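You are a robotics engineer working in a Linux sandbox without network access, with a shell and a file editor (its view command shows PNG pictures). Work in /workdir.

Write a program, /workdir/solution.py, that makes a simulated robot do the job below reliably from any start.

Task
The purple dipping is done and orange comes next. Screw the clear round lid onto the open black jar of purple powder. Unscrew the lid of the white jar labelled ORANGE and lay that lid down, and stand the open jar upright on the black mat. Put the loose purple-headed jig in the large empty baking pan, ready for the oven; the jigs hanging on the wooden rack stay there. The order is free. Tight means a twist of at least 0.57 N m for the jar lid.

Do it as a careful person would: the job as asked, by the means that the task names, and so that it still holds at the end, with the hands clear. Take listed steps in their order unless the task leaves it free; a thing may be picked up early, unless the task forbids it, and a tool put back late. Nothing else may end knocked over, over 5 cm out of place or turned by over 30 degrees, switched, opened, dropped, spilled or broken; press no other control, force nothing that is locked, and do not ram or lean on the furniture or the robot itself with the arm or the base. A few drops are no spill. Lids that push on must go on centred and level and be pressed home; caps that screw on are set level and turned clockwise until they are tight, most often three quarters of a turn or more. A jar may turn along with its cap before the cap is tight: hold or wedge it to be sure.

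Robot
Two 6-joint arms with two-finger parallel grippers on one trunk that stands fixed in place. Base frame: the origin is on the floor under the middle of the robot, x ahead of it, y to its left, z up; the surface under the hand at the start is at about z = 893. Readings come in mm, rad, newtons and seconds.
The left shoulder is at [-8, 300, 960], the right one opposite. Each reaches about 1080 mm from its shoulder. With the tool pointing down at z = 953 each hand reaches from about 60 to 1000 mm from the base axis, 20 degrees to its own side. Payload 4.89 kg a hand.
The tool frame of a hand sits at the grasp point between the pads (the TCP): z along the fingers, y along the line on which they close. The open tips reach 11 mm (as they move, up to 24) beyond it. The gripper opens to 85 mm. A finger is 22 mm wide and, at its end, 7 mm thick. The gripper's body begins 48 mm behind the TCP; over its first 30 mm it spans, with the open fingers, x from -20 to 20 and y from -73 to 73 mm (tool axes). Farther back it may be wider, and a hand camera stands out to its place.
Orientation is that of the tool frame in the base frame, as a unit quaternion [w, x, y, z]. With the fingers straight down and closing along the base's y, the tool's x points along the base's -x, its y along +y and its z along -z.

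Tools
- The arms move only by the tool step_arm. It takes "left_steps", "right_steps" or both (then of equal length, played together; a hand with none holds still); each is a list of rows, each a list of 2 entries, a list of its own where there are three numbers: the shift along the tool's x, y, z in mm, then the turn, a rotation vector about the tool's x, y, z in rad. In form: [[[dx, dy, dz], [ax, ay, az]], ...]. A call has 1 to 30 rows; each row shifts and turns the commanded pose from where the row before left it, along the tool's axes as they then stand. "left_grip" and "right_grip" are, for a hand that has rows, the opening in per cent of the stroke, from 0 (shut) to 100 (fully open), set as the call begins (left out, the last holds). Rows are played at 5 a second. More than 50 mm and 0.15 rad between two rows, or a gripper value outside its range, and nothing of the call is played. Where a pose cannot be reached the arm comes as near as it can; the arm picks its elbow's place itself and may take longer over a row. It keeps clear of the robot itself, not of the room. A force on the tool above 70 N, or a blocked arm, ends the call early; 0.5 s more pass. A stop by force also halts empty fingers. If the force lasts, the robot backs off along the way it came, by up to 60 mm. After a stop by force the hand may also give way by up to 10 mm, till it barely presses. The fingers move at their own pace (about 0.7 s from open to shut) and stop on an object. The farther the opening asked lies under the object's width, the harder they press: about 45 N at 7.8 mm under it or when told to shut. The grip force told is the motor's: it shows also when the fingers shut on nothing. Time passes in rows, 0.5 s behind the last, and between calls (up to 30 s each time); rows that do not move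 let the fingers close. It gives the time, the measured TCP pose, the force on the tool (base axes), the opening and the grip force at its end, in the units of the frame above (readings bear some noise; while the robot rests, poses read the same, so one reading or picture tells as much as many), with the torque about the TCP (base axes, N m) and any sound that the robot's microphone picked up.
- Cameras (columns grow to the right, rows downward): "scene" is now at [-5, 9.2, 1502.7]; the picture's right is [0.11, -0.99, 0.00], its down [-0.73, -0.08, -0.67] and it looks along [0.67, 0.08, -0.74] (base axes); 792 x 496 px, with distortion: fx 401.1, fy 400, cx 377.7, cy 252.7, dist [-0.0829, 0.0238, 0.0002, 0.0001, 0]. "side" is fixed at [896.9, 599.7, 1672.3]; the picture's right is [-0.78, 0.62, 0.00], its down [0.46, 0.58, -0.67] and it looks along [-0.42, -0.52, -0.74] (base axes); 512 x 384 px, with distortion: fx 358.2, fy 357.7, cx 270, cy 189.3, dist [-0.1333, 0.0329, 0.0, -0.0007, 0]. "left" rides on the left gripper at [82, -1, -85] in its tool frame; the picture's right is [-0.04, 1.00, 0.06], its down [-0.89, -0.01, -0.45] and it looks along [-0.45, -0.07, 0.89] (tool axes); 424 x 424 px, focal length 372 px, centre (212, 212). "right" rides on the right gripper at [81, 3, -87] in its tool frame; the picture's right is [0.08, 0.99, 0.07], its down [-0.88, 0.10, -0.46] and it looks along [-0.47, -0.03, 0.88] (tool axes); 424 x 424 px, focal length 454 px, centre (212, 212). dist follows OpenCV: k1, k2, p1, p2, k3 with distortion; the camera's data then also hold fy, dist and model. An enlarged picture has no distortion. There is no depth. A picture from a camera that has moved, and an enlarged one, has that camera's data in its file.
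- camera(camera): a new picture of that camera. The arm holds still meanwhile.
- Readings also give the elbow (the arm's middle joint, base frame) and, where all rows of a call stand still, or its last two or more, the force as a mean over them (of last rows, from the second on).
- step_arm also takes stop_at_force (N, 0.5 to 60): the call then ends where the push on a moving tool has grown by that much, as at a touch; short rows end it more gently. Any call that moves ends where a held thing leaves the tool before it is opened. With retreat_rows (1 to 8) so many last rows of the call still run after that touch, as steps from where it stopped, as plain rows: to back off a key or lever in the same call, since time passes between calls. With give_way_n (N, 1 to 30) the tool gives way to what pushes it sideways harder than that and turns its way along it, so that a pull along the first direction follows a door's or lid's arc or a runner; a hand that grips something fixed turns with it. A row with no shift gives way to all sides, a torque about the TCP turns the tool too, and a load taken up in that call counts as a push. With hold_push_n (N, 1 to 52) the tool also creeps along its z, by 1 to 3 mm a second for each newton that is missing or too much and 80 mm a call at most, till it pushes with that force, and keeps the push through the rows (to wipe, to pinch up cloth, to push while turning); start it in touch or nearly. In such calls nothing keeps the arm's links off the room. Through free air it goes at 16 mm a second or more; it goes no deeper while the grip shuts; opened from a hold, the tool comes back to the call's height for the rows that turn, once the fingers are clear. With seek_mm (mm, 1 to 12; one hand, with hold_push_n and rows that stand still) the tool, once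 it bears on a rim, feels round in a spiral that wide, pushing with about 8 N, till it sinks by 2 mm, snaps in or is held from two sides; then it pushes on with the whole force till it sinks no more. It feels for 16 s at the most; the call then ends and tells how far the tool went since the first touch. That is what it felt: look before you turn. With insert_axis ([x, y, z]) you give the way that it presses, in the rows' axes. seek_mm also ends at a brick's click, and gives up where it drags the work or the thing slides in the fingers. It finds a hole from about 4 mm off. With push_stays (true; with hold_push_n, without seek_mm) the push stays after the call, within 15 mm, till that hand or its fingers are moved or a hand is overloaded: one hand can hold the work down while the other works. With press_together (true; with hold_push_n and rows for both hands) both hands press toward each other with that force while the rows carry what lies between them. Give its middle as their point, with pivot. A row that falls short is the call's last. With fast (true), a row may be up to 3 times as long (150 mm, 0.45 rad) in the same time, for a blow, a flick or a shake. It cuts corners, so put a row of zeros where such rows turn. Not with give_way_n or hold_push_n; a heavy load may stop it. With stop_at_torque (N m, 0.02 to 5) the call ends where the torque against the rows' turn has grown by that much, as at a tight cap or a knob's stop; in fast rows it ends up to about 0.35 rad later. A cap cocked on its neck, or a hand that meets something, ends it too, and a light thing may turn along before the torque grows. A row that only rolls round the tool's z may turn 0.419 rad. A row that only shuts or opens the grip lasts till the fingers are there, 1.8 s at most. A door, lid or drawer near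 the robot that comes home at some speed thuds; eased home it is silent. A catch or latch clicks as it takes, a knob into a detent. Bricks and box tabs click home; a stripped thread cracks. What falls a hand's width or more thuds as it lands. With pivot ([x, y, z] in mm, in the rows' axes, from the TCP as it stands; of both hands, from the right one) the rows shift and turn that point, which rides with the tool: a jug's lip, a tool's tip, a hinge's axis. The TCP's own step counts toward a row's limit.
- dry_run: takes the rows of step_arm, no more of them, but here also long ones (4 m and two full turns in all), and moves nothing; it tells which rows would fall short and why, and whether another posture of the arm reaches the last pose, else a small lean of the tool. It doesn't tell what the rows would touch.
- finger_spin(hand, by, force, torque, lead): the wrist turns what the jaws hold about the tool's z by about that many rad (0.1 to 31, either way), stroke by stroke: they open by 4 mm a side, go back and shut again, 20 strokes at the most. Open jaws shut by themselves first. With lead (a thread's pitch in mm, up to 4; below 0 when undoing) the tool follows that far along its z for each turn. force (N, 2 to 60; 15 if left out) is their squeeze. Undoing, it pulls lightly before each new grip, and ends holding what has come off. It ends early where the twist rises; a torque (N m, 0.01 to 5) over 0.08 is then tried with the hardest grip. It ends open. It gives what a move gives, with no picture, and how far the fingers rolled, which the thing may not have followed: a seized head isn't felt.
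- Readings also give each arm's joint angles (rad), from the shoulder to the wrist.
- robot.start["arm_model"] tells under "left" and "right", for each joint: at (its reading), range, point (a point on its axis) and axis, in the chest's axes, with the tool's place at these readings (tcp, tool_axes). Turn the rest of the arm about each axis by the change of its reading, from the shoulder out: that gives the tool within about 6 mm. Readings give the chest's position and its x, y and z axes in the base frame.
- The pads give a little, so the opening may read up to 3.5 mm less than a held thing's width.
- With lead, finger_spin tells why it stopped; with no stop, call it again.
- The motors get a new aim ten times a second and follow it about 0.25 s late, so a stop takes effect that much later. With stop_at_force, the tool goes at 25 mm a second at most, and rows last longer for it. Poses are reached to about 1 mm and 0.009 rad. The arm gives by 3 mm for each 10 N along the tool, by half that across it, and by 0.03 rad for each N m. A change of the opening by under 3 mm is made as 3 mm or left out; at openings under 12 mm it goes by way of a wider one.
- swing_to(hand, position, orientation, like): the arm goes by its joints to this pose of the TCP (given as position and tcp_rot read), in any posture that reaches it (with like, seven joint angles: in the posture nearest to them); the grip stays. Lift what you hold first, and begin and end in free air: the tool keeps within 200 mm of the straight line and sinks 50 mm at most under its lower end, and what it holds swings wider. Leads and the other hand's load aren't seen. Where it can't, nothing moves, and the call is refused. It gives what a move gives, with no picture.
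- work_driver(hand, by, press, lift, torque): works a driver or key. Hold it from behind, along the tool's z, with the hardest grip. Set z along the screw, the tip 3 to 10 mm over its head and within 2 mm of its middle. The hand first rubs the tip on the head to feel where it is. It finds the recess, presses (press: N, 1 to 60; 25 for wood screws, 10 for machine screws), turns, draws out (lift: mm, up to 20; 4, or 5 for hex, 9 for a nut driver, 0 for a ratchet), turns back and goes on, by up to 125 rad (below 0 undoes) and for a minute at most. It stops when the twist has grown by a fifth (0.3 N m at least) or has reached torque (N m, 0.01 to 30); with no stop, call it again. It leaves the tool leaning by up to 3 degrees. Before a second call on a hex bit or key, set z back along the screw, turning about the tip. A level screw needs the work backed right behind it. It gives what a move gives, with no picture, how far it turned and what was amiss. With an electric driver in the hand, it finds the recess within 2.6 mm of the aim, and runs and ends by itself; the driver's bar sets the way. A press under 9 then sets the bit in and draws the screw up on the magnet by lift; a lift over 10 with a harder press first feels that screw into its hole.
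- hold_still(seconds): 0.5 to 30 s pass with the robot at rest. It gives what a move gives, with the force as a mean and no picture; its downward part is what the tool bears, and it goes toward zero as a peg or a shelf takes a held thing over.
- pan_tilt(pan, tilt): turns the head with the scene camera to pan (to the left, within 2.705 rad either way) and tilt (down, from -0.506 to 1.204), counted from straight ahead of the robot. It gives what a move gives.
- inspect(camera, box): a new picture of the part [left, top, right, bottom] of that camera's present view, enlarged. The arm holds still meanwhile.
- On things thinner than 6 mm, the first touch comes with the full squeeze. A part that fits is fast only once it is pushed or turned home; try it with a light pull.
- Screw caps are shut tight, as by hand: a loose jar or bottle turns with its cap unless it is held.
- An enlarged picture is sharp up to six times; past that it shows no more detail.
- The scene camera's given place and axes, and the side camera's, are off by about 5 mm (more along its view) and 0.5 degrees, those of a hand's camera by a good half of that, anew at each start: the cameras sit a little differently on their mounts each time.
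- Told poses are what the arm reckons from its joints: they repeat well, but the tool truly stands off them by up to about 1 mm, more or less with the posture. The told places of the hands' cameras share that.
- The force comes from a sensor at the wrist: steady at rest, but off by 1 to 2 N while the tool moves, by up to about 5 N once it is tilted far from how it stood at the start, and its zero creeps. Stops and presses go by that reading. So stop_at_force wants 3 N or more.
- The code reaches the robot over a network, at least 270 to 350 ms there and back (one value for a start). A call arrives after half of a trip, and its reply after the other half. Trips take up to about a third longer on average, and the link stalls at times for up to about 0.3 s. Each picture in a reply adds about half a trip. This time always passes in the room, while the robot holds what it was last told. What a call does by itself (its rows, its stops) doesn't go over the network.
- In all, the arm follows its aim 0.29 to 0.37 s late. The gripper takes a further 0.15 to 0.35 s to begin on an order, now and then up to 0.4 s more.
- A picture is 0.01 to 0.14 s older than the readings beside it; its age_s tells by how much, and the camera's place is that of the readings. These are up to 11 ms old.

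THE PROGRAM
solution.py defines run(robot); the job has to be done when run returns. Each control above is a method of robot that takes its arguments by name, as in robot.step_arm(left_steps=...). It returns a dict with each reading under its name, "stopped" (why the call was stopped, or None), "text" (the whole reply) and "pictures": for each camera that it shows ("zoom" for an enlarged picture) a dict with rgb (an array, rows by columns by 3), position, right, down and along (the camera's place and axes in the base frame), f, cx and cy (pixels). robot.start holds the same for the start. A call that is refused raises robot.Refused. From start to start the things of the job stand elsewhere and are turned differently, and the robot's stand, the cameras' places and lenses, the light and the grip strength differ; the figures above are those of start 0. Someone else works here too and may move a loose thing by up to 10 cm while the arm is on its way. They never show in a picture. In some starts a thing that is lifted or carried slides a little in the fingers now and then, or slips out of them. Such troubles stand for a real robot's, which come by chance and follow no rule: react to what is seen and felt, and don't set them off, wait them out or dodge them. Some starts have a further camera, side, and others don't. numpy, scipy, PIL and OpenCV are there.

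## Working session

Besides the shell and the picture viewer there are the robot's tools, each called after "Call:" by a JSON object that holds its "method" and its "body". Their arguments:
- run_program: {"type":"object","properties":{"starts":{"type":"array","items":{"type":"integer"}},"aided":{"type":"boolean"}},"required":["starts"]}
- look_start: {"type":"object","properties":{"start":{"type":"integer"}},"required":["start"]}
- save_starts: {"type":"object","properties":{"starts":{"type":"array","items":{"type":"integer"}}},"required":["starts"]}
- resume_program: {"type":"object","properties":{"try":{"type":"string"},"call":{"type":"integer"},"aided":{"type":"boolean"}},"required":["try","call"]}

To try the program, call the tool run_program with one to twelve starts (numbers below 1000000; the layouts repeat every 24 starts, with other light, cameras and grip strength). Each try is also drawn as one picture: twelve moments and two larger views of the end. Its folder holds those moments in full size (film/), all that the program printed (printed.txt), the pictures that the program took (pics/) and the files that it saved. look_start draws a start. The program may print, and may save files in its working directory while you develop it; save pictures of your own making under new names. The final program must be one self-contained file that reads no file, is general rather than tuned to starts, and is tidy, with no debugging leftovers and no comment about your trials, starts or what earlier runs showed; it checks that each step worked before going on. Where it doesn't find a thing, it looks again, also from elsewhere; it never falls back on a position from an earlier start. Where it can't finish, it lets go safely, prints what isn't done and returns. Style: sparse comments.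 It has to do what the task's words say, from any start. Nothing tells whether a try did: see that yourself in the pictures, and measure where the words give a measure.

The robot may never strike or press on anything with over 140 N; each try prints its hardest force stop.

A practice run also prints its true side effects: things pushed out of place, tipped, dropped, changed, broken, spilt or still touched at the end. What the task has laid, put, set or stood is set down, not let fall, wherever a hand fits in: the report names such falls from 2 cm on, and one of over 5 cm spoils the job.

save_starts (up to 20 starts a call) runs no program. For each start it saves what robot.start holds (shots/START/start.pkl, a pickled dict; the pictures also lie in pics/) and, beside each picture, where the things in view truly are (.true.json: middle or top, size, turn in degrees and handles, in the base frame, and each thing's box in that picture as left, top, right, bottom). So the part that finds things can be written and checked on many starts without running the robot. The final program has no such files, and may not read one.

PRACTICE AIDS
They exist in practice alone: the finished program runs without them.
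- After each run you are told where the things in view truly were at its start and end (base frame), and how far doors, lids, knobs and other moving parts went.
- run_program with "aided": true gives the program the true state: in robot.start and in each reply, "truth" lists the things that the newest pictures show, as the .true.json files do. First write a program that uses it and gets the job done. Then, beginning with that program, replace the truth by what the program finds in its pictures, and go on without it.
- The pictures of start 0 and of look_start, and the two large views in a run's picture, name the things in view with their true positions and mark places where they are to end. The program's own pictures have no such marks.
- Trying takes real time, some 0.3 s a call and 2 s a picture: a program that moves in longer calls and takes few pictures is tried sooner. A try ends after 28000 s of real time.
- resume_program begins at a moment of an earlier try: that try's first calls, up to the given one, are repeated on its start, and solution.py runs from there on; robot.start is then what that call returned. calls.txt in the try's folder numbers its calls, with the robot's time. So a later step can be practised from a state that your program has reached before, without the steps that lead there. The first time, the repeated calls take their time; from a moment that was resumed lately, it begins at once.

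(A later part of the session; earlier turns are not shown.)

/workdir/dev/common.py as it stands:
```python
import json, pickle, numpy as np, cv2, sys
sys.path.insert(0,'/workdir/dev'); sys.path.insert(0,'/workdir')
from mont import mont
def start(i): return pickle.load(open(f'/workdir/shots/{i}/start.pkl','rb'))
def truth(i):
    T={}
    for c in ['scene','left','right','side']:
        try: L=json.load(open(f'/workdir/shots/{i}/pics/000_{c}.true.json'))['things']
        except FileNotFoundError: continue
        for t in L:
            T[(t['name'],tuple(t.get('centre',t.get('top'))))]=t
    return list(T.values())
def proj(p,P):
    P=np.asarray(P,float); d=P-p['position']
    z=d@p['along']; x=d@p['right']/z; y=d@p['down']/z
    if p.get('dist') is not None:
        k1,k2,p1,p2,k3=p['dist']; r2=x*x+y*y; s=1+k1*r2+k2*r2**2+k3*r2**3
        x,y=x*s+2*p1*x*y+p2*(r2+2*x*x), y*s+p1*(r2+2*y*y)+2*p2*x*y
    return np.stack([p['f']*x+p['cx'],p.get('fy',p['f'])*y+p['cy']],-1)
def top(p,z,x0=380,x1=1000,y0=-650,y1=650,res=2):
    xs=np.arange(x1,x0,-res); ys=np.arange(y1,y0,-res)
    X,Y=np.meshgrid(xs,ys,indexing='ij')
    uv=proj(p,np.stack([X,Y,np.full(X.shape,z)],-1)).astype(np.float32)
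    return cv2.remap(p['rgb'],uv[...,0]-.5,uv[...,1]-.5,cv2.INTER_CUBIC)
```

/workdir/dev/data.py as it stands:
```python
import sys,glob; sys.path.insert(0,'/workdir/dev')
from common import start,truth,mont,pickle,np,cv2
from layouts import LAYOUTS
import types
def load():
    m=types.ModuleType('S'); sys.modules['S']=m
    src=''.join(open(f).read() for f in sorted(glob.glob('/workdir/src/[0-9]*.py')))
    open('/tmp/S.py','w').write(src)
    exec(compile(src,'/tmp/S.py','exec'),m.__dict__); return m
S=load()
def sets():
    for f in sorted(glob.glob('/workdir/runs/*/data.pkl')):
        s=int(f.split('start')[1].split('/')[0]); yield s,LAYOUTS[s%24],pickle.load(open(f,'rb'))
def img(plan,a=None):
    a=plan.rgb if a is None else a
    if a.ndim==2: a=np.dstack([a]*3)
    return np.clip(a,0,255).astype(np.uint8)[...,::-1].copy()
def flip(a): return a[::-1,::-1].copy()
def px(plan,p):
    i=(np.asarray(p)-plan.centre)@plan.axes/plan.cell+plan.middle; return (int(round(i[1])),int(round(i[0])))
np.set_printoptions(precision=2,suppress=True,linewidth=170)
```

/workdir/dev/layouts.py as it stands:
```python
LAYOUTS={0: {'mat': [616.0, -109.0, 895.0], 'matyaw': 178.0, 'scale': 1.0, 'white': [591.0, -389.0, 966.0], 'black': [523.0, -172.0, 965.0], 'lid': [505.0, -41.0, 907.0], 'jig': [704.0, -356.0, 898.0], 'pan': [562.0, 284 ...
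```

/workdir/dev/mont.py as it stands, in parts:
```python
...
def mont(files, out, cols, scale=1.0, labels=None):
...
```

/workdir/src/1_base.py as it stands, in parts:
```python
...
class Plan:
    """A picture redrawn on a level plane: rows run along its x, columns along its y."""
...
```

Call:
{"method": "run_program", "body": {"starts": [141,143,136,126,148,4]}}

```text
start 141: the program ran to its end; ended at 546 s after 235 calls; force stops 0; side effects: none; picture: runs/016_start141/film.png
truly, at the start (base frame, mm): powder paint jar middle [510.0, -154.0, 1025.0], turned -28.0 degrees; powder paint jar middle [631.0, -381.0, 1023.0], turned -168.0 degrees; black bench mat top [660.0, -80.0, 991.0], turned 178.0 degrees; freshly painted jig middle [740.0, -328.0, 993.0], turned 178.0 degrees; baking pan middle [552.0, 347.0, 997.0], turned 79.0 degrees; jar lid middle [631.0, -381.0, 1055.0], turned -168.0 degrees; tweezers leg middle [569.0, -280.0, 996.0], turned to -0.0 degrees (shut 0.0, open 4.0); long tweezers middle [577.0, -270.0, 996.0], turned 13.0 degrees; spare masking pin middle [593.0, -248.0, 992.0], turned -98.0 degrees; spare masking pin middle [584.0, -207.0, 992.0], turned -96.0 degrees; jar lid middle [550.0, -13.0, 996.0], turned 178.0 degrees; spare masking pin middle [566.0, -96.0, 992.0], turned -74.0 degrees; flat parts box lid middle [750.0, -234.0, 1010.0], turned to -0.0 degrees (shut 0.0, open 150.0); left oven door middle [782.0, -577.0, 1179.0], turned to 0.0 degrees (shut 0.0, open 105.0); flat parts box middle [748.0, -232.0, 998.0], turned -148.0 degrees; split ring middle [754.0, -237.0, 996.0], turned 178.0 degrees
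truly, at the end (base frame, mm): powder paint jar middle [510.0, -155.0, 1025.0], turned -29.0 degrees; powder paint jar middle [578.0, -33.0, 1025.0], turned -168.0 degrees; black bench mat top [660.0, -80.0, 991.0], turned 178.0 degrees; freshly painted jig middle [552.0, 341.0, 996.0], turned 175.0 degrees; baking pan middle [552.0, 348.0, 997.0], turned 79.0 degrees; jar lid middle [510.0, -155.0, 1057.0], turned -93.0 degrees; tweezers leg middle [569.0, -280.0, 996.0], turned to -0.0 degrees (shut 0.0, open 4.0); long tweezers middle [577.0, -270.0, 996.0], turned 13.0 degrees; jar lid middle [631.0, -381.0, 994.0], turned 85.0 degrees; locking forceps middle [614.0, 571.0, 990.0], turned -154.0 degrees; forceps handle middle [639.0, 558.0, 990.0], turned to -0.0 degrees (shut 0.0, open 30.0); spare masking pin middle [593.0, -248.0, 992.0], turned -98.0 degrees; jig with eyes middle [689.0, -676.0, 1371.0], turned 149.0 degrees
truly, parts that move: tweezers leg turns from 0 (shut) to 4 (open) degrees: -0 at the start, -0 to -0 on the way, -0 at the end; flat parts box lid turns from 0 (shut) to 150 (open) degrees: -0 at the start, -0 to -0 on the way, -0 at the end; left oven door turns from 0 (shut) to 105 (open) degrees: 0 at the start, 0 to 0 on the way, 0 at the end; forceps handle turns from 0 (shut) to 30 (open) degrees: -0 at the start, -0 to -0 on the way, -0 at the end; fan switch turns from 0 (shut) to 50 (open) degrees: -0 at the start, -0 to -0 on the way, -0 at the end; foam-lined jig box lid turns from 0 (shut) to 150 (open) degrees: -0 at the start, -0 to -0 on the way, -0 at the end
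The purple jar is shut with 0.82 N m.

start 143: the program ran to its end; ended at 628 s after 273 calls; force stops 0; side effects: none; picture: runs/016_start143/film.png
truly, at the start (base frame, mm): powder paint jar middle [483.0, -176.0, 917.0], turned -49.0 degrees; powder paint jar middle [579.0, -415.0, 914.0], turned 160.0 degrees; black bench mat top [637.0, -123.0, 882.0], turned 173.0 degrees; freshly painted jig middle [704.0, -379.0, 884.0], turned 174.0 degrees; baking pan middle [590.0, 319.0, 887.0], turned -56.0 degrees; jar lid middle [579.0, -415.0, 947.0], turned 160.0 degrees; left oven door middle [716.0, -636.0, 1051.0], turned to 0.0 degrees (shut 0.0, open 105.0); jig with eyes middle [540.0, -829.0, 1220.0], turned 144.0 degrees; tweezers leg middle [518.0, -316.0, 887.0], turned to -0.0 degrees (shut 0.0, open 4.0); long tweezers middle [529.0, -312.0, 887.0], turned -18.0 degrees; jar lid middle [531.0, -46.0, 888.0], turned 173.0 degrees; spare masking pin middle [554.0, -288.0, 883.0], turned -103.0 degrees; wooden jig rack middle [515.0, -855.0, 1127.0], turned -126.0 degrees; powder paint jar middle [876.0, -669.0, 1244.0], turned -175.0 degrees; jar lid middle [876.0, -669.0, 1276.0], turned -175.0 degrees; flat parts box lid middle [713.0, -287.0, 899.0], turned to -0.0 degrees (shut 0.0, open 150.0)
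truly, at the end (base frame, mm): powder paint jar middle [484.0, -176.0, 917.0], turned -48.0 degrees; powder paint jar middle [563.0, -68.0, 917.0], turned 160.0 degrees; black bench mat top [637.0, -123.0, 882.0], turned 173.0 degrees; freshly painted jig middle [588.0, 319.0, 887.0], turned 166.0 degrees; baking pan middle [590.0, 319.0, 887.0], turned -56.0 degrees; tweezers leg middle [518.0, -316.0, 887.0], turned to -0.0 degrees (shut 0.0, open 4.0); long tweezers middle [529.0, -312.0, 887.0], turned -18.0 degrees; jar lid middle [484.0, -176.0, 950.0], turned -97.0 degrees; spare masking pin middle [554.0, -288.0, 883.0], turned -103.0 degrees; spare masking pin middle [548.0, -245.0, 883.0], turned -101.0 degrees
truly, parts that move: left oven door turns from 0 (shut) to 105 (open) degrees: 0 at the start, 0 to 0 on the way, 0 at the end; tweezers leg turns from 0 (shut) to 4 (open) degrees: -0 at the start, -0 to -0 on the way, -0 at the end; flat parts box lid turns from 0 (shut) to 150 (open) degrees: -0 at the start, -0 to -0 on the way, -0 at the end; foam-lined jig box lid turns from 0 (shut) to 150 (open) degrees: -0 at the start, -0 to -0 on the way, -0 at the end; fan switch turns from 0 (shut) to 50 (open) degrees: -0 at the start, -0 to -0 on the way, -0 at the end; forceps handle turns from 0 (shut) to 30 (open) degrees: -0 at the start, -0 to -0 on the way, -0 at the end
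The purple jar is shut with 0.82 N m.
Setback in open_orange_jar: a thing is not where it was seen

start 136: the program ran to its end; ended at 477 s after 200 calls; force stops 0; side effects: none; picture: runs/016_start136/film.png
truly, at the start (base frame, mm): powder paint jar middle [476.0, -168.0, 917.0], turned 113.0 degrees; powder paint jar middle [634.0, -375.0, 914.0], turned -173.0 degrees; black bench mat top [619.0, -97.0, 882.0], turned 178.0 degrees; freshly painted jig middle [709.0, -344.0, 884.0], turned 179.0 degrees; baking pan middle [541.0, 300.0, 887.0], turned -8.0 degrees; jar lid middle [508.0, -30.0, 888.0], turned 178.0 degrees; jar lid middle [634.0, -375.0, 947.0], turned -173.0 degrees; tweezers leg middle [509.0, -313.0, 887.0], turned to -0.0 degrees (shut 0.0, open 4.0); long tweezers middle [519.0, -304.0, 886.0], turned 6.0 degrees; spare masking pin middle [552.0, -267.0, 884.0], turned -98.0 degrees; spare masking pin middle [542.0, -226.0, 884.0], turned -95.0 degrees; spare masking pin middle [524.0, -114.0, 884.0], turned -74.0 degrees; ball jig middle [613.0, -68.0, 885.0], turned -138.0 degrees; ball jig middle [647.0, -67.0, 885.0], turned -176.0 degrees; bench mat middle [619.0, -99.0, 881.0], turned 179.0 degrees; foam-lined jig box lid middle [711.0, -47.0, 904.0], turned to -0.0 degrees (shut 0.0, open 150.0)
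truly, at the end (base frame, mm): powder paint jar middle [477.0, -168.0, 917.0], turned 113.0 degrees; powder paint jar middle [533.0, -52.0, 917.0], turned -174.0 degrees; black bench mat top [619.0, -97.0, 882.0], turned 178.0 degrees; freshly painted jig middle [542.0, 288.0, 887.0], turned 170.0 degrees; baking pan middle [541.0, 300.0, 887.0], turned -8.0 degrees; tweezers leg middle [509.0, -313.0, 887.0], turned to -0.0 degrees (shut 0.0, open 4.0); long tweezers middle [519.0, -304.0, 886.0], turned 6.0 degrees; jar lid middle [477.0, -168.0, 949.0], turned -91.0 degrees; spare masking pin middle [552.0, -267.0, 884.0], turned -98.0 degrees; spare masking pin middle [542.0, -226.0, 884.0], turned -95.0 degrees; jar lid middle [633.0, -376.0, 885.0], turned 79.0 degrees; fan switch middle [447.0, 648.0, 790.0], turned to -0.0 degrees (shut 0.0, open 50.0); forceps handle middle [651.0, 576.0, 881.0], turned to -0.0 degrees (shut 0.0, open 30.0); locking forceps middle [643.0, 603.0, 881.0], turned 159.0 degrees
truly, parts that move: tweezers leg turns from 0 (shut) to 4 (open) degrees: -0 at the start, -0 to -0 on the way, -0 at the end; foam-lined jig box lid turns from 0 (shut) to 150 (open) degrees: -0 at the start, -0 to -0 on the way, -0 at the end; fan switch turns from 0 (shut) to 50 (open) degrees: -0 at the start, -0 to -0 on the way, -0 at the end; forceps handle turns from 0 (shut) to 30 (open) degrees: -0 at the start, -0 to -0 on the way, -0 at the end; left oven door turns from 0 (shut) to 105 (open) degrees: 0 at the start, 0 to 0 on the way, 0 at the end; flat parts box lid turns from 0 (shut) to 150 (open) degrees: -0 at the start, -0 to -0 on the way, -0 at the end
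The purple jar is shut with 0.83 N m.

start 126: the program ran to its end; ended at 521 s after 210 calls; force stops 0; side effects: none; picture: runs/016_start126/film.png
truly, at the start (base frame, mm): powder paint jar middle [598.0, 161.0, 786.0], turned 92.0 degrees; powder paint jar middle [698.0, -221.0, 784.0], turned -167.0 degrees; black bench mat top [652.0, 37.0, 756.0], turned -174.0 degrees; freshly painted jig middle [759.0, -166.0, 758.0], turned -173.0 degrees; baking pan middle [538.0, 401.0, 760.0], turned -83.0 degrees; jar lid middle [698.0, -221.0, 812.0], turned -167.0 degrees; left oven door middle [819.0, -381.0, 901.0], turned to 0.0 degrees (shut 0.0, open 105.0); spare masking pin middle [614.0, -118.0, 757.0], turned -90.0 degrees; tweezers leg middle [580.0, -144.0, 760.0], turned to -0.0 degrees (shut 0.0, open 4.0); flat parts box lid middle [749.0, -87.0, 770.0], turned to -0.0 degrees (shut 0.0, open 150.0); long tweezers middle [588.0, -135.0, 759.0], turned 10.0 degrees; split ring middle [753.0, -89.0, 759.0], turned -174.0 degrees; flat parts box middle [747.0, -84.0, 760.0], turned -140.0 degrees; jig with eyes middle [750.0, -478.0, 1047.0], turned 157.0 degrees; spare masking pin middle [601.0, -84.0, 757.0], turned -88.0 degrees; split ring middle [775.0, -76.0, 759.0], turned -174.0 degrees
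truly, at the end (base frame, mm): powder paint jar middle [598.0, 161.0, 786.0], turned 92.0 degrees; powder paint jar middle [554.0, -48.0, 786.0], turned -167.0 degrees; black bench mat top [652.0, 37.0, 756.0], turned -174.0 degrees; freshly painted jig middle [532.0, 375.0, 760.0], turned -179.0 degrees; baking pan middle [538.0, 401.0, 760.0], turned -83.0 degrees; forceps handle middle [552.0, 614.0, 755.0], turned to -0.0 degrees (shut 0.0, open 30.0); locking forceps middle [535.0, 632.0, 755.0], turned -176.0 degrees; jig with eyes middle [709.0, -578.0, 1047.0], turned 157.0 degrees; jig with eyes middle [689.0, -625.0, 1047.0], turned 157.0 degrees; fan switch middle [413.0, 661.0, 676.0], turned to -0.0 degrees (shut 0.0, open 50.0); wooden jig rack middle [692.0, -604.0, 967.0], turned -113.0 degrees; jig with eyes middle [750.0, -478.0, 1047.0], turned 157.0 degrees; fire extinguisher middle [505.0, -811.0, 965.0], turned -174.0 degrees
truly, parts that move: left oven door turns from 0 (shut) to 105 (open) degrees: 0 at the start, 0 to 0 on the way, 0 at the end; tweezers leg turns from 0 (shut) to 4 (open) degrees: -0 at the start, -0 to -0 on the way, -0 at the end; flat parts box lid turns from 0 (shut) to 150 (open) degrees: -0 at the start, -0 to -0 on the way, -0 at the end; forceps handle turns from 0 (shut) to 30 (open) degrees: -0 at the start, -0 to -0 on the way, -0 at the end; fan switch turns from 0 (shut) to 50 (open) degrees: -0 at the start, -0 to -0 on the way, -0 at the end; foam-lined jig box lid turns from 0 (shut) to 150 (open) degrees: -0 at the start, -0 to -0 on the way, -0 at the end
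The purple jar is shut with 0.94 N m.

start 148: the program ran to its end; ended at 570 s after 253 calls; force stops 0; side effects: none; picture: runs/016_start148/film.png
truly, at the start (base frame, mm): powder paint jar middle [620.0, 225.0, 1043.0], turned 62.0 degrees; powder paint jar middle [697.0, -279.0, 1040.0], turned -169.0 degrees; black bench mat top [667.0, 28.0, 1008.0], turned -175.0 degrees; freshly painted jig middle [778.0, -210.0, 1010.0], turned -175.0 degrees; baking pan middle [570.0, 392.0, 1014.0], turned 14.0 degrees; jar lid middle [548.0, 81.0, 1013.0], turned -175.0 degrees; ball jig middle [657.0, 56.0, 1011.0], turned -131.0 degrees; spare masking pin middle [574.0, 0.0, 1009.0], turned -67.0 degrees; spare masking pin middle [606.0, -109.0, 1009.0], turned -88.0 degrees; long tweezers middle [621.0, -177.0, 1013.0], turned 19.0 degrees; tweezers leg middle [613.0, -188.0, 1013.0], turned to -0.0 degrees (shut 0.0, open 4.0); ball jig middle [691.0, 62.0, 1011.0], turned -169.0 degrees; spare masking pin middle [620.0, -149.0, 1009.0], turned -91.0 degrees; foam-lined jig box lid middle [752.0, 89.0, 1032.0], turned to -0.0 degrees (shut 0.0, open 150.0); bench mat middle [667.0, 27.0, 1006.0], turned -174.0 degrees; hard foam pad middle [751.0, 94.0, 1018.0], turned -174.0 degrees
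truly, at the end (base frame, mm): powder paint jar middle [620.0, 224.0, 1043.0], turned 60.0 degrees; powder paint jar middle [549.0, -67.0, 1043.0], turned -171.0 degrees; black bench mat top [667.0, 28.0, 1008.0], turned -175.0 degrees; freshly painted jig middle [567.0, 401.0, 1014.0], turned -173.0 degrees; baking pan middle [570.0, 392.0, 1014.0], turned 14.0 degrees; forceps handle middle [552.0, 678.0, 1007.0], turned to -0.0 degrees (shut 0.0, open 30.0); locking forceps middle [532.0, 700.0, 1007.0], turned -176.0 degrees; jar lid middle [620.0, 224.0, 1075.0], turned -87.0 degrees
truly, parts that move: tweezers leg turns from 0 (shut) to 4 (open) degrees: -0 at the start, -0 to -0 on the way, -0 at the end; foam-lined jig box lid turns from 0 (shut) to 150 (open) degrees: -0 at the start, -0 to -0 on the way, -0 at the end; forceps handle turns from 0 (shut) to 30 (open) degrees: -0 at the start, -0 to -0 on the way, -0 at the end; flat parts box lid turns from 0 (shut) to 150 (open) degrees: -0 at the start, -0 to -0 on the way, -0 at the end; left oven door turns from 0 (shut) to 105 (open) degrees: 0 at the start, 0 to 0 on the way, 0 at the end
The purple jar is shut with 0.94 N m.

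start 4: the program ran to its end; ended at 516 s after 218 calls; force stops 0; side effects: none; picture: runs/016_start4/film.png
truly, at the start (base frame, mm): powder paint jar middle [620.0, 225.0, 1043.0], turned 62.0 degrees; powder paint jar middle [697.0, -279.0, 1040.0], turned -169.0 degrees; black bench mat top [667.0, 28.0, 1008.0], turned -175.0 degrees; freshly painted jig middle [778.0, -210.0, 1010.0], turned -174.0 degrees; baking pan middle [570.0, 392.0, 1014.0], turned 14.0 degrees; jar lid middle [548.0, 81.0, 1013.0], turned -175.0 degrees; spare masking pin middle [574.0, 0.0, 1009.0], turned -67.0 degrees; ball jig middle [657.0, 56.0, 1011.0], turned -131.0 degrees; bench mat middle [667.0, 27.0, 1006.0], turned -174.0 degrees; ball jig middle [691.0, 62.0, 1011.0], turned -169.0 degrees; foam-lined jig box lid middle [752.0, 89.0, 1032.0], turned to -0.0 degrees (shut 0.0, open 150.0); hard foam pad middle [751.0, 94.0, 1018.0], turned -174.0 degrees; foam-lined jig box middle [749.0, 113.0, 1017.0], turned -174.0 degrees; long tweezers middle [621.0, -177.0, 1013.0], turned 19.0 degrees; tweezers leg middle [613.0, -188.0, 1013.0], turned to -0.0 degrees (shut 0.0, open 4.0); spare masking pin middle [606.0, -109.0, 1009.0], turned -88.0 degrees
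truly, at the end (base frame, mm): powder paint jar middle [619.0, 225.0, 1043.0], turned 61.0 degrees; powder paint jar middle [552.0, -56.0, 1043.0], turned -170.0 degrees; black bench mat top [667.0, 28.0, 1008.0], turned -175.0 degrees; freshly painted jig middle [577.0, 386.0, 1014.0], turned 180.0 degrees; baking pan middle [570.0, 392.0, 1014.0], turned 14.0 degrees; forceps handle middle [552.0, 678.0, 1007.0], turned to -0.0 degrees (shut 0.0, open 30.0); locking forceps middle [532.0, 700.0, 1007.0], turned -176.0 degrees; jar lid middle [619.0, 225.0, 1075.0], turned -86.0 degrees
truly, parts that move: foam-lined jig box lid turns from 0 (shut) to 150 (open) degrees: -0 at the start, -0 to -0 on the way, -0 at the end; tweezers leg turns from 0 (shut) to 4 (open) degrees: -0 at the start, -0 to -0 on the way, -0 at the end; forceps handle turns from 0 (shut) to 30 (open) degrees: -0 at the start, -0 to -0 on the way, -0 at the end; flat parts box lid turns from 0 (shut) to 150 (open) degrees: -0 at the start, -0 to -0 on the way, -0 at the end; left oven door turns from 0 (shut) to 105 (open) degrees: 0 at the start, 0 to 0 on the way, 0 at the end
The purple jar is shut with 0.83 N m.
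```

```bash
cd /workdir; sed -n '20,31p' runs/011_start4/trace.txt | cut -c1-130; grep -B2 -A3 Setback runs/016_start143/trace.txt | cut -c1-130; for s in 141 143 136 126 148 4; do echo $s taps $(grep 'touch<seat' runs/016_start$s/trace.txt | grep -c STOP) $(grep -A1 'carry<carry_to' runs/016_start$s/trace.txt | grep pans) $(grep -A1 'check_orange' runs/016_start$s/trace.txt | grep '^\* sight'); done; python3 - <<'E'
import sys; sys.path.insert(0,'/workdir/dev')
from data import *
P=pickle.load(open('/workdir/runs/011_start4/pics.pkl','rb')); L=LAYOUTS[4]
ims=[];lab=[]
for i,(n,w,p) in enumerate(P):
    pl=S.Plan(p,np.array(L['pan'])-[0,60,0],190,2)
    if 12<=i<32 and n=='left' and pl.seen.mean()>.15: ims.append(flip(img(pl,pl.rgb*pl.seen[...,None]))); lab.append(f'{i} {w[:16]}')
P=pickle.load(open('/workdir/runs/016_start143/pics.pkl','rb'))
p=[x[2] for x in P if 'lay_lid' in x[1]][0]; ims.append(cv2.resize(p['rgb'][...,::-1],(191,191))); lab.append('143')
mont(ims,'/workdir/view/a.png',6,1,lab)
E
```

```text
* locate clear lid Disc[548.4 84.2 1018. ] r31.6 s0.98 pic 
 82.0 r travel<views<locate [473. 27.7 1286.4] az 180 gap 84.7/0 F [0.4 -0.5 0.4] Tz -0.02 
 84.6 r travel<views<locate [571.5 27.3 1287.7] az 180 gap 84.7/0 F [0.9 -0.4 -0.7] Tz -0.01 
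 89.2 r park<views<locate [328.8 -428.4 1285.7] az 180 gap 84.7/0 F [0.1 -0.5 0.5] Tz -0.02 
 91.6 r travel<views<locate [487.4 -196.4 1286.2] az 180 gap 84.7/0 F [0.9 -1. -0.2] Tz -0.03 
 94.4 r travel<views<locate [590.6 -196.7 1286.1] az 180 gap 84.7/0 F [0.9 -0.8 0.3] Tz -0.01 
 98.3 r park<views<locate [328.9 -428.4 1287.4] az 180 gap 84.7/0 F [0.7 -0.1 0.1] Tz -0.02 
 100.2 l travel<views<locate [440.1 433.2 1286.9] az 180 gap 85.3/0 F [0. 0. -0.1] Tz -0.03 
 102.9 l travel<views<locate [539.6 432.4 1286.6] az 180 gap 85.3/0 F [-0.1 0.5 -0.2] Tz 0.00 
 106.2 l park<views<locate [329.4 480.4 1286.7] az 180 gap 85.3/0 F [0.2 0.4 0.1] Tz 0.00 
* locate purple jar Disc[627.7 225.9 1073. ] r28.4 s0.85 pic 
 109.2 l travel<sight<<genexpr> [627.6 226. 1141.7] az 225 gap 85.3/0 F [-0.1 0.3 0.5] Tz -0.01 
 390.9 r rise<travel<sight [577.4 -415.4 1005.6] az 260 gap 79.0/0 F [-0.6 0.7 0.7] Tz 0.03 
 392.6 r travel<sight<lay_lid [578.5 -415.6 1006.6] az 260 gap 85.2/0 F [-0.7 -0.7 1. ] Tz 0.03 
Setback in open_orange_jar: a thing is not where it was seen
 396.0 r park<let_go<clear_hands [329.9 -430. 1159.8] az 180 gap 85.2/0 F [-0.2 -0.3 1.7] Tz 0.04 
 407.3 r travel<views<locate [442.7 -125.2 1161.9] az 180 gap 85.2/0 F [-0.4 0.4 1.7] Tz 0.03 
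 409.8 r travel<views<locate [545.3 -126.2 1160.7] az 180 gap 85.2/0 F [-0.8 0.1 0.7] Tz 0.04 
141 taps 1 NOTES.md build.sh dev pics runs shots solution.py src start0 view pans Rect[546.4 335.8 1002.1] [282.6 184.7] 78 s0.68 NOTES.md build.sh dev pics runs shots solution.py src start0 view sight Disc[577.6 -33.4 1059.5] r29.1 s0.97
143 taps 1 NOTES.md build.sh dev pics runs shots solution.py src start0 view pans Rect[586.4 312.9 893.2] [278.7 187.1] 125 s0.76 NOTES.md build.sh dev pics runs shots solution.py src start0 view sight Disc[562.2 -68.2 952. ] r28.9 s1.00
136 taps 1 NOTES.md build.sh dev pics runs shots solution.py src start0 view pans Rect[536.2 283. 894.5] [272.8 196.2] 172 s0.66 NOTES.md build.sh dev pics runs shots solution.py src start0 view sight Disc[533.3 -51.3 952.5] r29.2 s1.00
126 taps 1 NOTES.md build.sh dev pics runs shots solution.py src start0 view pans Rect[525.6 372.9 766.7] [302. 186.6] 97 s0.63 NOTES.md build.sh dev pics runs shots solution.py src start0 view sight Disc[554.7 -47.8 815.7] r25.7 s0.99
148 taps 3 NOTES.md build.sh dev pics runs shots solution.py src start0 view pans Rect[566. 393.8 1018.5] [277. 201.3] 14 s0.70 NOTES.md build.sh dev pics runs shots solution.py src start0 view sight Disc[547. -64.5 1077.1] r31.0 s0.92
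4 taps 1 NOTES.md build.sh dev pics runs shots solution.py src start0 view pans Rect[574.5 379.1 1019.1] [267.6 197.6] 14 s0.68 NOTES.md build.sh dev pics runs shots solution.py src start0 view sight Disc[550.2 -58. 1077.3] r29.1 s0.99
```

View /workdir/view/a.png

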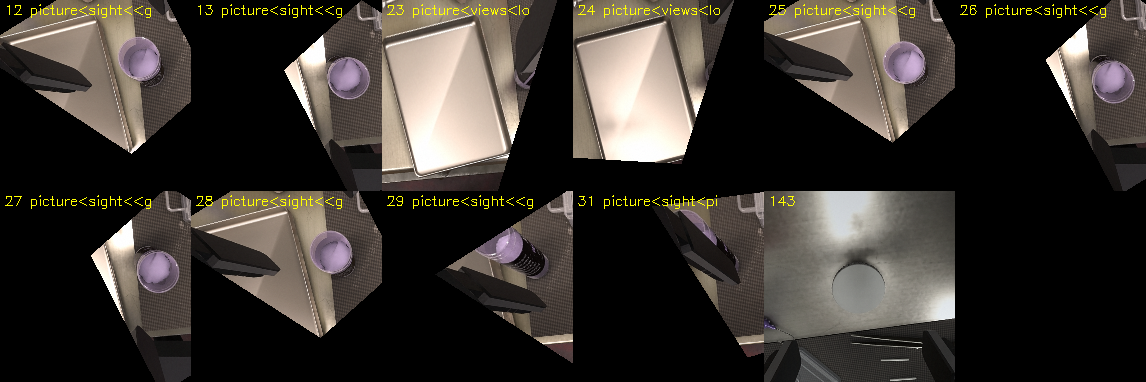

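```bash
cd /workdir && wc -l src/*.py && cat build.sh && cat src/1_base.py src/2_vision.py
```

```text
  194 src/1_base.py
  180 src/2_vision.py
  165 src/3_arm.py
  262 src/4_job.py
  321 src/5_steps.py
 1122 total
#!/bin/bash
cd /workdir; cat src/[0-9]*.py > solution.py
[ "$1" = dev ] && cat dev/trace.py >> solution.py
python3 -c "import solution"
"""Shuts the purple jar, opens the orange jar on the mat and lays the purple jig in the baking pan.

Lengths are in mm, angles in rad, places in the base frame.
"""
from dataclasses import dataclass, replace
from itertools import islice

import cv2
import numpy as np
from scipy import ndimage, optimize
from scipy.sparse.csgraph import dijkstra
from scipy.spatial.transform import Rotation

DEG = np.pi / 180
UP = np.array([0.0, 0.0, 1.0])
DOWNWARD = 90 * DEG
HOLD_DIP = 25 * DEG
STROKE = 28 * DEG
TIGHT = 0.8  # N m, with a margin over the 0.57 asked

# First guesses; the true sizes are seen and felt.
JAR_HEIGHT = 66.0
LID_HEIGHT = 11.0
LID_WALL = 3.4
JIG_LENGTH = 55.0
PAN_HEIGHT = 12.0

TRAVEL_HEIGHT = 125.0
CARRY_HEIGHT = 34.0


class Setback(Exception):
    """A step did not work out."""


# Geometry

def turn(axis, angle):
    return cv2.Rodrigues(np.asarray(axis, float) * angle)[0]


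def rotvec(matrix):
    return Rotation.from_matrix(matrix).as_rotvec()


def heading(angle):
    return np.array([np.cos(angle), np.sin(angle), 0.0])


def bearing(v):
    return np.arctan2(v[1], v[0])


def wrap(angle):
    return (angle + np.pi) % (2 * np.pi) - np.pi


def apart(a, b):
    return np.linalg.norm(np.asarray(a)[..., :2] - np.asarray(b)[..., :2], axis=-1)


def at_height(p, z):
    return np.array([p[0], p[1], z], float)


@dataclass
class Disc:
    centre: np.ndarray
    radius: float
    score: float = 0.0

    def seen_at(self, pic, z):
        """The disc on level z that looks the same in the picture."""
        eye = np.asarray(pic["position"])
        scale = (z - eye[2]) / (self.centre[2] - eye[2])
        return Disc(eye + scale * (self.centre - eye), scale * self.radius, self.score)


@dataclass
class Jig:
    centre: np.ndarray
    hook: float
    score: float = 0.0


@dataclass
class Rect:
    centre: np.ndarray
    half: np.ndarray
    angle: float
    score: float = 0.0

    def depth(self, points):
        """How far the points lie inside the edge."""
        local = (np.asarray(points)[..., :2] - self.centre[:2]) @ turn(UP, self.angle)[:2, :2]
        return (self.half - np.abs(local)).min(-1)

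    def point(self, a, b):
        return self.centre + turn(UP, self.angle) @ [a, b, 0.0]


def route(start, goal, discs, margin, allowed):
    """The shortest way that keeps `margin` off the discs; None if there is none."""
    circles = [(d.centre, min(d.radius + margin, apart(d.centre, start) - 2, apart(d.centre, goal) - 2))
               for d in discs]
    corners = [centre + (radius + 8) * heading(angle)
               for centre, radius in circles for angle in np.arange(0, 360, 20) * DEG]
    nodes = np.array([p[:2] for p in [start, goal, *filter(allowed, corners)]])
    legs = nodes[None] - nodes[:, None]
    lengths = np.linalg.norm(legs, axis=-1) + 0.01
    clear = np.ones(lengths.shape, bool)
    for centre, radius in circles:
        share = np.clip(((centre[:2] - nodes[:, None]) * legs).sum(-1) / lengths ** 2, 0, 1)
        clear &= apart(nodes[:, None] + share[..., None] * legs, centre) > radius
    distances, onward = dijkstra(lengths * clear, indices=1, return_predecessors=True)
    if np.isinf(distances[0]):
        return None
    way = [0]
    while way[-1] != 1:
        way.append(onward[way[-1]])
    return nodes[way]


# Pictures

def project(pic, points):
    d = np.asarray(points, float) - pic["position"]
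    depth = np.maximum(d @ pic["along"], 1.0)
    x, y = d @ pic["right"] / depth, d @ pic["down"] / depth
    if pic.get("dist") is not None:
        k1, k2, p1, p2, k3 = pic["dist"]
        r2 = np.minimum(x * x + y * y, 3.0)
        s = 1 + r2 * (k1 + r2 * (k2 + r2 * k3))
        x, y = (x * s + 2 * p1 * x * y + p2 * (r2 + 2 * x * x),
                y * s + 2 * p2 * x * y + p1 * (r2 + 2 * y * y))
    return np.stack([pic["f"] * x + pic["cx"], pic.get("fy", pic["f"]) * y + pic["cy"]], -1)


def colours_at(pic, points):
    """Colours of a grid of points, and which of them are in the picture."""
    uv = (project(pic, points) - 0.5).astype(np.float32)
    rows, cols = pic["rgb"].shape[:2]
    seen = (uv >= 0).all(-1) & (uv[..., 0] <= cols - 1) & (uv[..., 1] <= rows - 1)
    rgb = cv2.remap(np.asarray(pic["rgb"], np.float32), uv, None, cv2.INTER_LINEAR,
                    borderMode=cv2.BORDER_REPLICATE)
    return rgb, seen


def balanced(pic, rgb):
    """Logarithms of colours, counted from the picture's commonest colour."""
    return np.log(rgb + 12.0) - np.median(np.log(pic["rgb"][::4, ::4] + 12.0), axis=(0, 1))


def blur(image, sigma):
    return cv2.GaussianBlur(np.asarray(image, np.float32), (0, 0), sigma)


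class Plan:
    """A picture redrawn on a level plane: rows run along its x, columns along its y."""

    def __init__(self, pic, centre, half, cell, angle=0.0):
        self.pic, self.cell = pic, cell
        self.centre = np.array(centre, float)
        self.axes = turn(UP, angle)[:, :2]
        self.middle = np.round(np.broadcast_to(half, 2) / cell).astype(int)
        self.points = self.place(np.moveaxis(np.indices(2 * self.middle + 1), 0, -1))
        self.rgb, self.seen = colours_at(pic, self.points)

    def place(self, index):
        return self.centre + (np.asarray(index) - self.middle) * self.cell @ self.axes.T

    def read(self, image, points):
        index = (np.asarray(points) - self.centre) @ self.axes / self.cell + self.middle
        return ndimage.map_coordinates(np.asarray(image, np.float32), np.moveaxis(index, -1, 0),
                                       order=1, mode="nearest")

    def log_rgb(self, sigma):
        return balanced(self.pic, blur(self.rgb, sigma / self.cell))

    def light(self, sigma):
        return self.log_rgb(sigma).mean(-1)

    def morph(self, image, operation, width):
        size = int(width / self.cell) // 2 * 2 + 1
        kernel = cv2.getStructuringElement(cv2.MORPH_ELLIPSE, (size, size))
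        return cv2.morphologyEx(np.asarray(image, np.float32), operation, kernel)

    def edges(self, sigma, weak):
        """Edge directions as complex doubled angles; their length nears one well above `weak`."""
        gx, gy = np.gradient(self.log_rgb(sigma), self.cell, axis=(0, 1))
        field = ((gx + 1j * gy) ** 2).mean(-1)
        return field / (np.abs(field) + weak ** 2) * self.seen


# Finding things

def bench_height(pics, lowest, highest):
    """The level on which the pictures agree best."""
    def agreement(z):
        views = []
        for pic in pics:
            plan = Plan(pic, [640, 0, z], (260, 520), 2.5)
            slope = np.hypot(*np.gradient(plan.light(2.5)))
            slope = slope / (slope + 0.05)
            views.append((blur(slope, 1.5) - blur(slope, 6), plan.seen))
        total = 0.0
        for i, (a, seen_a) in enumerate(views):
            for b, seen_b in views[:i]:
                both = seen_a & seen_b
                total += (a * b)[both].sum() / (np.linalg.norm(a[both]) * np.linalg.norm(b[both]) + 20)
        return total

    rough = max(np.arange(lowest, highest, 8.0), key=agreement)
    return max(rough + np.arange(-6.0, 7.0, 2.0), key=agreement)


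def outline_scores(plan, field, outline, directions):
    """How well an outline (complex offsets) centred on each cell matches the edge field."""
    rows, cols = (np.round(part / plan.cell).astype(int) for part in (outline.real, outline.imag))
    half = max(np.abs(rows).max(), np.abs(cols).max())
    kernel = np.zeros((2 * half + 1,) * 2, complex)
    np.add.at(kernel, (rows + half, cols + half), directions / len(outline))
    return sum(cv2.filter2D(part(field).astype(np.float32), -1, part(kernel).astype(np.float32),
                            borderType=cv2.BORDER_CONSTANT) for part in (np.real, np.imag))


def rect_outline(a, b, angle):
    t = np.linspace(-0.9, 0.9, 80)
    points = np.r_[a + 1j * b * t, -a + 1j * b * t, a * t + 1j * b, a * t - 1j * b]
    return points * np.exp(1j * angle), np.repeat([1, -1, 1j, -1j], len(t)) * np.exp(1j * angle)


def fit_rect(plan, field, power, halves, angles):
    """The rectangle that best follows a field of outward normals raised to `power`."""
    soft = blur(field.real, 1.3) + 1j * blur(field.imag, 1.3)
    guesses = []
    for angle in angles:
        for a, b in halves:
            outline, normals = rect_outline(a, b, angle)
            scores = outline_scores(plan, soft, outline, normals ** power)
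            peak = np.unravel_index(scores.argmax(), scores.shape)
            guesses.append((scores[peak], *plan.place(peak)[:2], a, b, 100 * angle))

    def misfit(v, image):
        outline, normals = rect_outline(v[2], v[3], v[4] / 100)
        points = np.c_[v[0] + outline.real, v[1] + outline.imag, np.zeros(len(outline))]
        values = plan.read(image.real, points) + 1j * plan.read(image.imag, points)
        return -(values * np.conj(normals ** power)).real.mean()

    fits = [optimize.minimize(misfit, guess[1:], args=(soft,), method="Nelder-Mead", options={
        "initial_simplex": guess[1:] + np.r_[np.zeros((1, 5)), 4 * np.eye(5)], "xatol": 0.2})
        for guess in sorted(guesses)[-4:]]
    v = min(fits, key=lambda fit: fit.fun).x
    return Rect(at_height(v, plan.centre[2]), v[2:4], v[4] / 100, -misfit(v, field))


def find_mat(pic, z):
    plan = Plan(pic, [660, -30, z], (350, 520), 3.0)
    gx, gy = np.gradient(plan.light(2.0), plan.cell)
    field = (gx + 1j * gy) / (np.hypot(gx, gy) + 0.015) * plan.seen
    halves = [(a, a * ratio) for a in np.arange(146, 196, 6) for ratio in (1.2, 1.24, 1.28, 1.32, 1.36)]
    mat = fit_rect(plan, field, 1, halves, np.arange(-15, 16, 2.5) * DEG)
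    return mat if mat.score > 0.35 else None


def find_pans(pic, around, half):
    plan = Plan(pic, around, half, 2.5)
    halves = [(a, a * ratio) for a in np.arange(116, 158, 6) for ratio in (0.66, 0.7, 0.74)]
    pan = fit_rect(plan, plan.edges(2.0, 0.03), 2, halves, np.arange(0, 180, 4) * DEG)
    return [pan] if pan.score > 0.5 else []


def find_discs(plan, radii, least):
    field = plan.edges(0.9 * plan.cell, 0.012)
    ring = np.exp(1j * np.linspace(0, 2 * np.pi, 360, endpoint=False))
    scores = np.stack([outline_scores(plan, field, r * ring, ring ** 2) for r in radii])
    best = scores.max(0)
    peaks = np.argwhere((best == ndimage.maximum_filter(best, int(24 / plan.cell))) & (best > least))
    discs = [Disc(plan.place(i), radii[scores[:, i[0], i[1]].argmax()], best[tuple(i)]) for i in peaks]
    return sorted(discs, key=lambda disc: -disc.score)


def fit_far_edge(pic, disc):
    """Refines a disc on the side away from the camera, where no wall confuses its outline."""
    angles = bearing(disc.centre - pic["position"]) + np.linspace(-100, 100, 101) * DEG
    rays = np.c_[np.cos(angles), np.sin(angles), np.zeros(len(angles))]
    offsets = np.arange(-80, 81) * 0.1
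    rgb, seen = colours_at(pic, disc.centre + rays[:, None] * (disc.radius + offsets)[:, None])
    slope = ndimage.gaussian_filter(np.sqrt(rgb), (0.7, 3, 0), order=(0, 1, 0), mode="nearest")
    strength = np.sqrt(np.linalg.norm(slope, axis=-1)) * seen
    basis = np.c_[rays[:, :2], np.ones(len(rays))]
    trials = np.mgrid[-3.6:3.7:0.3, -3.6:3.7:0.3, -2.1:2.8:0.3].reshape(3, -1).T
    columns = np.clip(np.round(trials @ basis.T * 10).astype(int) + 80, 0, 160)
    shift = trials[strength[np.arange(len(rays)), columns].sum(1).argmax()]
    near = np.abs(offsets - (basis @ shift)[:, None]) < 0.9
    edge = offsets[(strength * near).argmax(1)]
    for _ in range(8):
        weight = (strength * near).max(1) / (1 + ((edge - basis @ shift) / 0.25) ** 2)
        shift = np.linalg.lstsq(basis * weight[:, None], edge * weight, rcond=None)[0]
    share = np.mean(np.abs(edge - basis @ shift) < 0.4)
    return Disc(disc.centre + at_height(shift, 0), disc.radius + shift[2], share)


def wall_colours(pic, disc):
    """Colours of the wall that a jar with this top would show to the camera."""
    angles = bearing(pic["position"] - disc.centre) + np.linspace(-80, 80, 41) * DEG
    ring = disc.centre + 0.9 * disc.radius * np.array([heading(angle) for angle in angles])
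    return balanced(pic, colours_at(pic, ring[:, None] - np.arange(16, 54, 1.5)[:, None] * UP)[0])


def shows_orange(pic, disc):
    red, green, blue = np.moveaxis(wall_colours(pic, disc), -1, 0)
    return np.mean((red - green > 0.25) & (red - blue > 0.55)) > 0.003


def face_colours(pic, disc):
    plan = Plan(pic, disc.centre, disc.radius, 1.0)
    return plan.log_rgb(0.8)[apart(plan.points, disc.centre) < 0.85 * disc.radius]


def is_lid(pic, disc):
    dim, bright = np.percentile(face_colours(pic, disc).mean(-1), [10, 90])
    return disc.radius > 25.5 and dim > 0.1 and bright - dim < 0.22


def is_purple_mouth(pic, disc):
    colours = face_colours(pic, disc)
    red, green, blue = np.median(colours, 0)
    dim, bright = np.percentile(colours.mean(-1), [10, 90])
    return (blue - green > 0.08 and red - green > -0.25 and bright - dim > 0.18
            and np.median(wall_colours(pic, disc)) < green - 0.15)


def find_tops(plan, test):
    return [disc for disc in find_discs(plan, np.arange(22, 39, 0.8), 0.66) if not test or test(plan.pic, disc)]


def find_jigs(plan):
    """Small purple blobs; the thin collar points from the head to the hook."""
    red, green, blue = np.moveaxis(plan.log_rgb(0.7), -1, 0)
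    violet = np.clip(np.minimum(blue - green, 3 * (red - green) + 0.2), 0, None)
    violet = plan.morph(violet, cv2.MORPH_TOPHAT, 26) * plan.seen
    heads = blur(plan.morph(violet, cv2.MORPH_OPEN, 6), 2 / plan.cell)
    jigs = []
    for peak in np.argwhere((heads == ndimage.maximum_filter(heads, int(40 / plan.cell))) & (heads > 0.2)):
        strength = heads[tuple(peak)]
        labels = ndimage.label(np.maximum(violet, heads) > 0.5 * strength)[0]
        blob = ndimage.binary_fill_holes(labels == labels[tuple(peak)])
        thickness = ndimage.distance_transform_edt(blob) * plan.cell
        head = plan.points[thickness > 0.7 * thickness.max()].mean(0)
        points = plan.points[blob]
        span = apart(points, head)
        if 3.5 < thickness.max() < 11 and span.max() < 30:
            collar = points[span > 0.85 * span.max()].mean(0)
            jigs.append(Jig(head, bearing(collar - head), strength))
    return sorted(jigs, key=lambda jig: -jig.score)


def free_room(plan, mat):
    """Distance from each cell to the nearest thing on the mat or its edge, and to the nearest bulky thing."""
    inside = (mat.depth(plan.points) > 0) & plan.seen
    light = plan.light(1.3)
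    level = np.percentile(light[inside], 35)
    bare = inside & (np.abs(light - level) < 0.2)
    ground = (blur(light * bare, 25 / plan.cell) + 0.01 * level) / (blur(bare, 25 / plan.cell) + 0.01)
    taken = np.abs(light - ground) > 0.2
    labels, _ = ndimage.label(taken)
    taken &= np.bincount(labels.ravel())[labels] * plan.cell ** 2 > 60
    solid = ndimage.binary_fill_holes(taken & (mat.depth(plan.points) > 10))
    bulky = taken & (plan.morph(plan.morph(solid, cv2.MORPH_OPEN, 78), cv2.MORPH_DILATE, 36) > 0)
    bulky[-1] = True
    return [ndimage.distance_transform_edt(free) * plan.cell for free in (inside & ~taken, ~bulky)]
```

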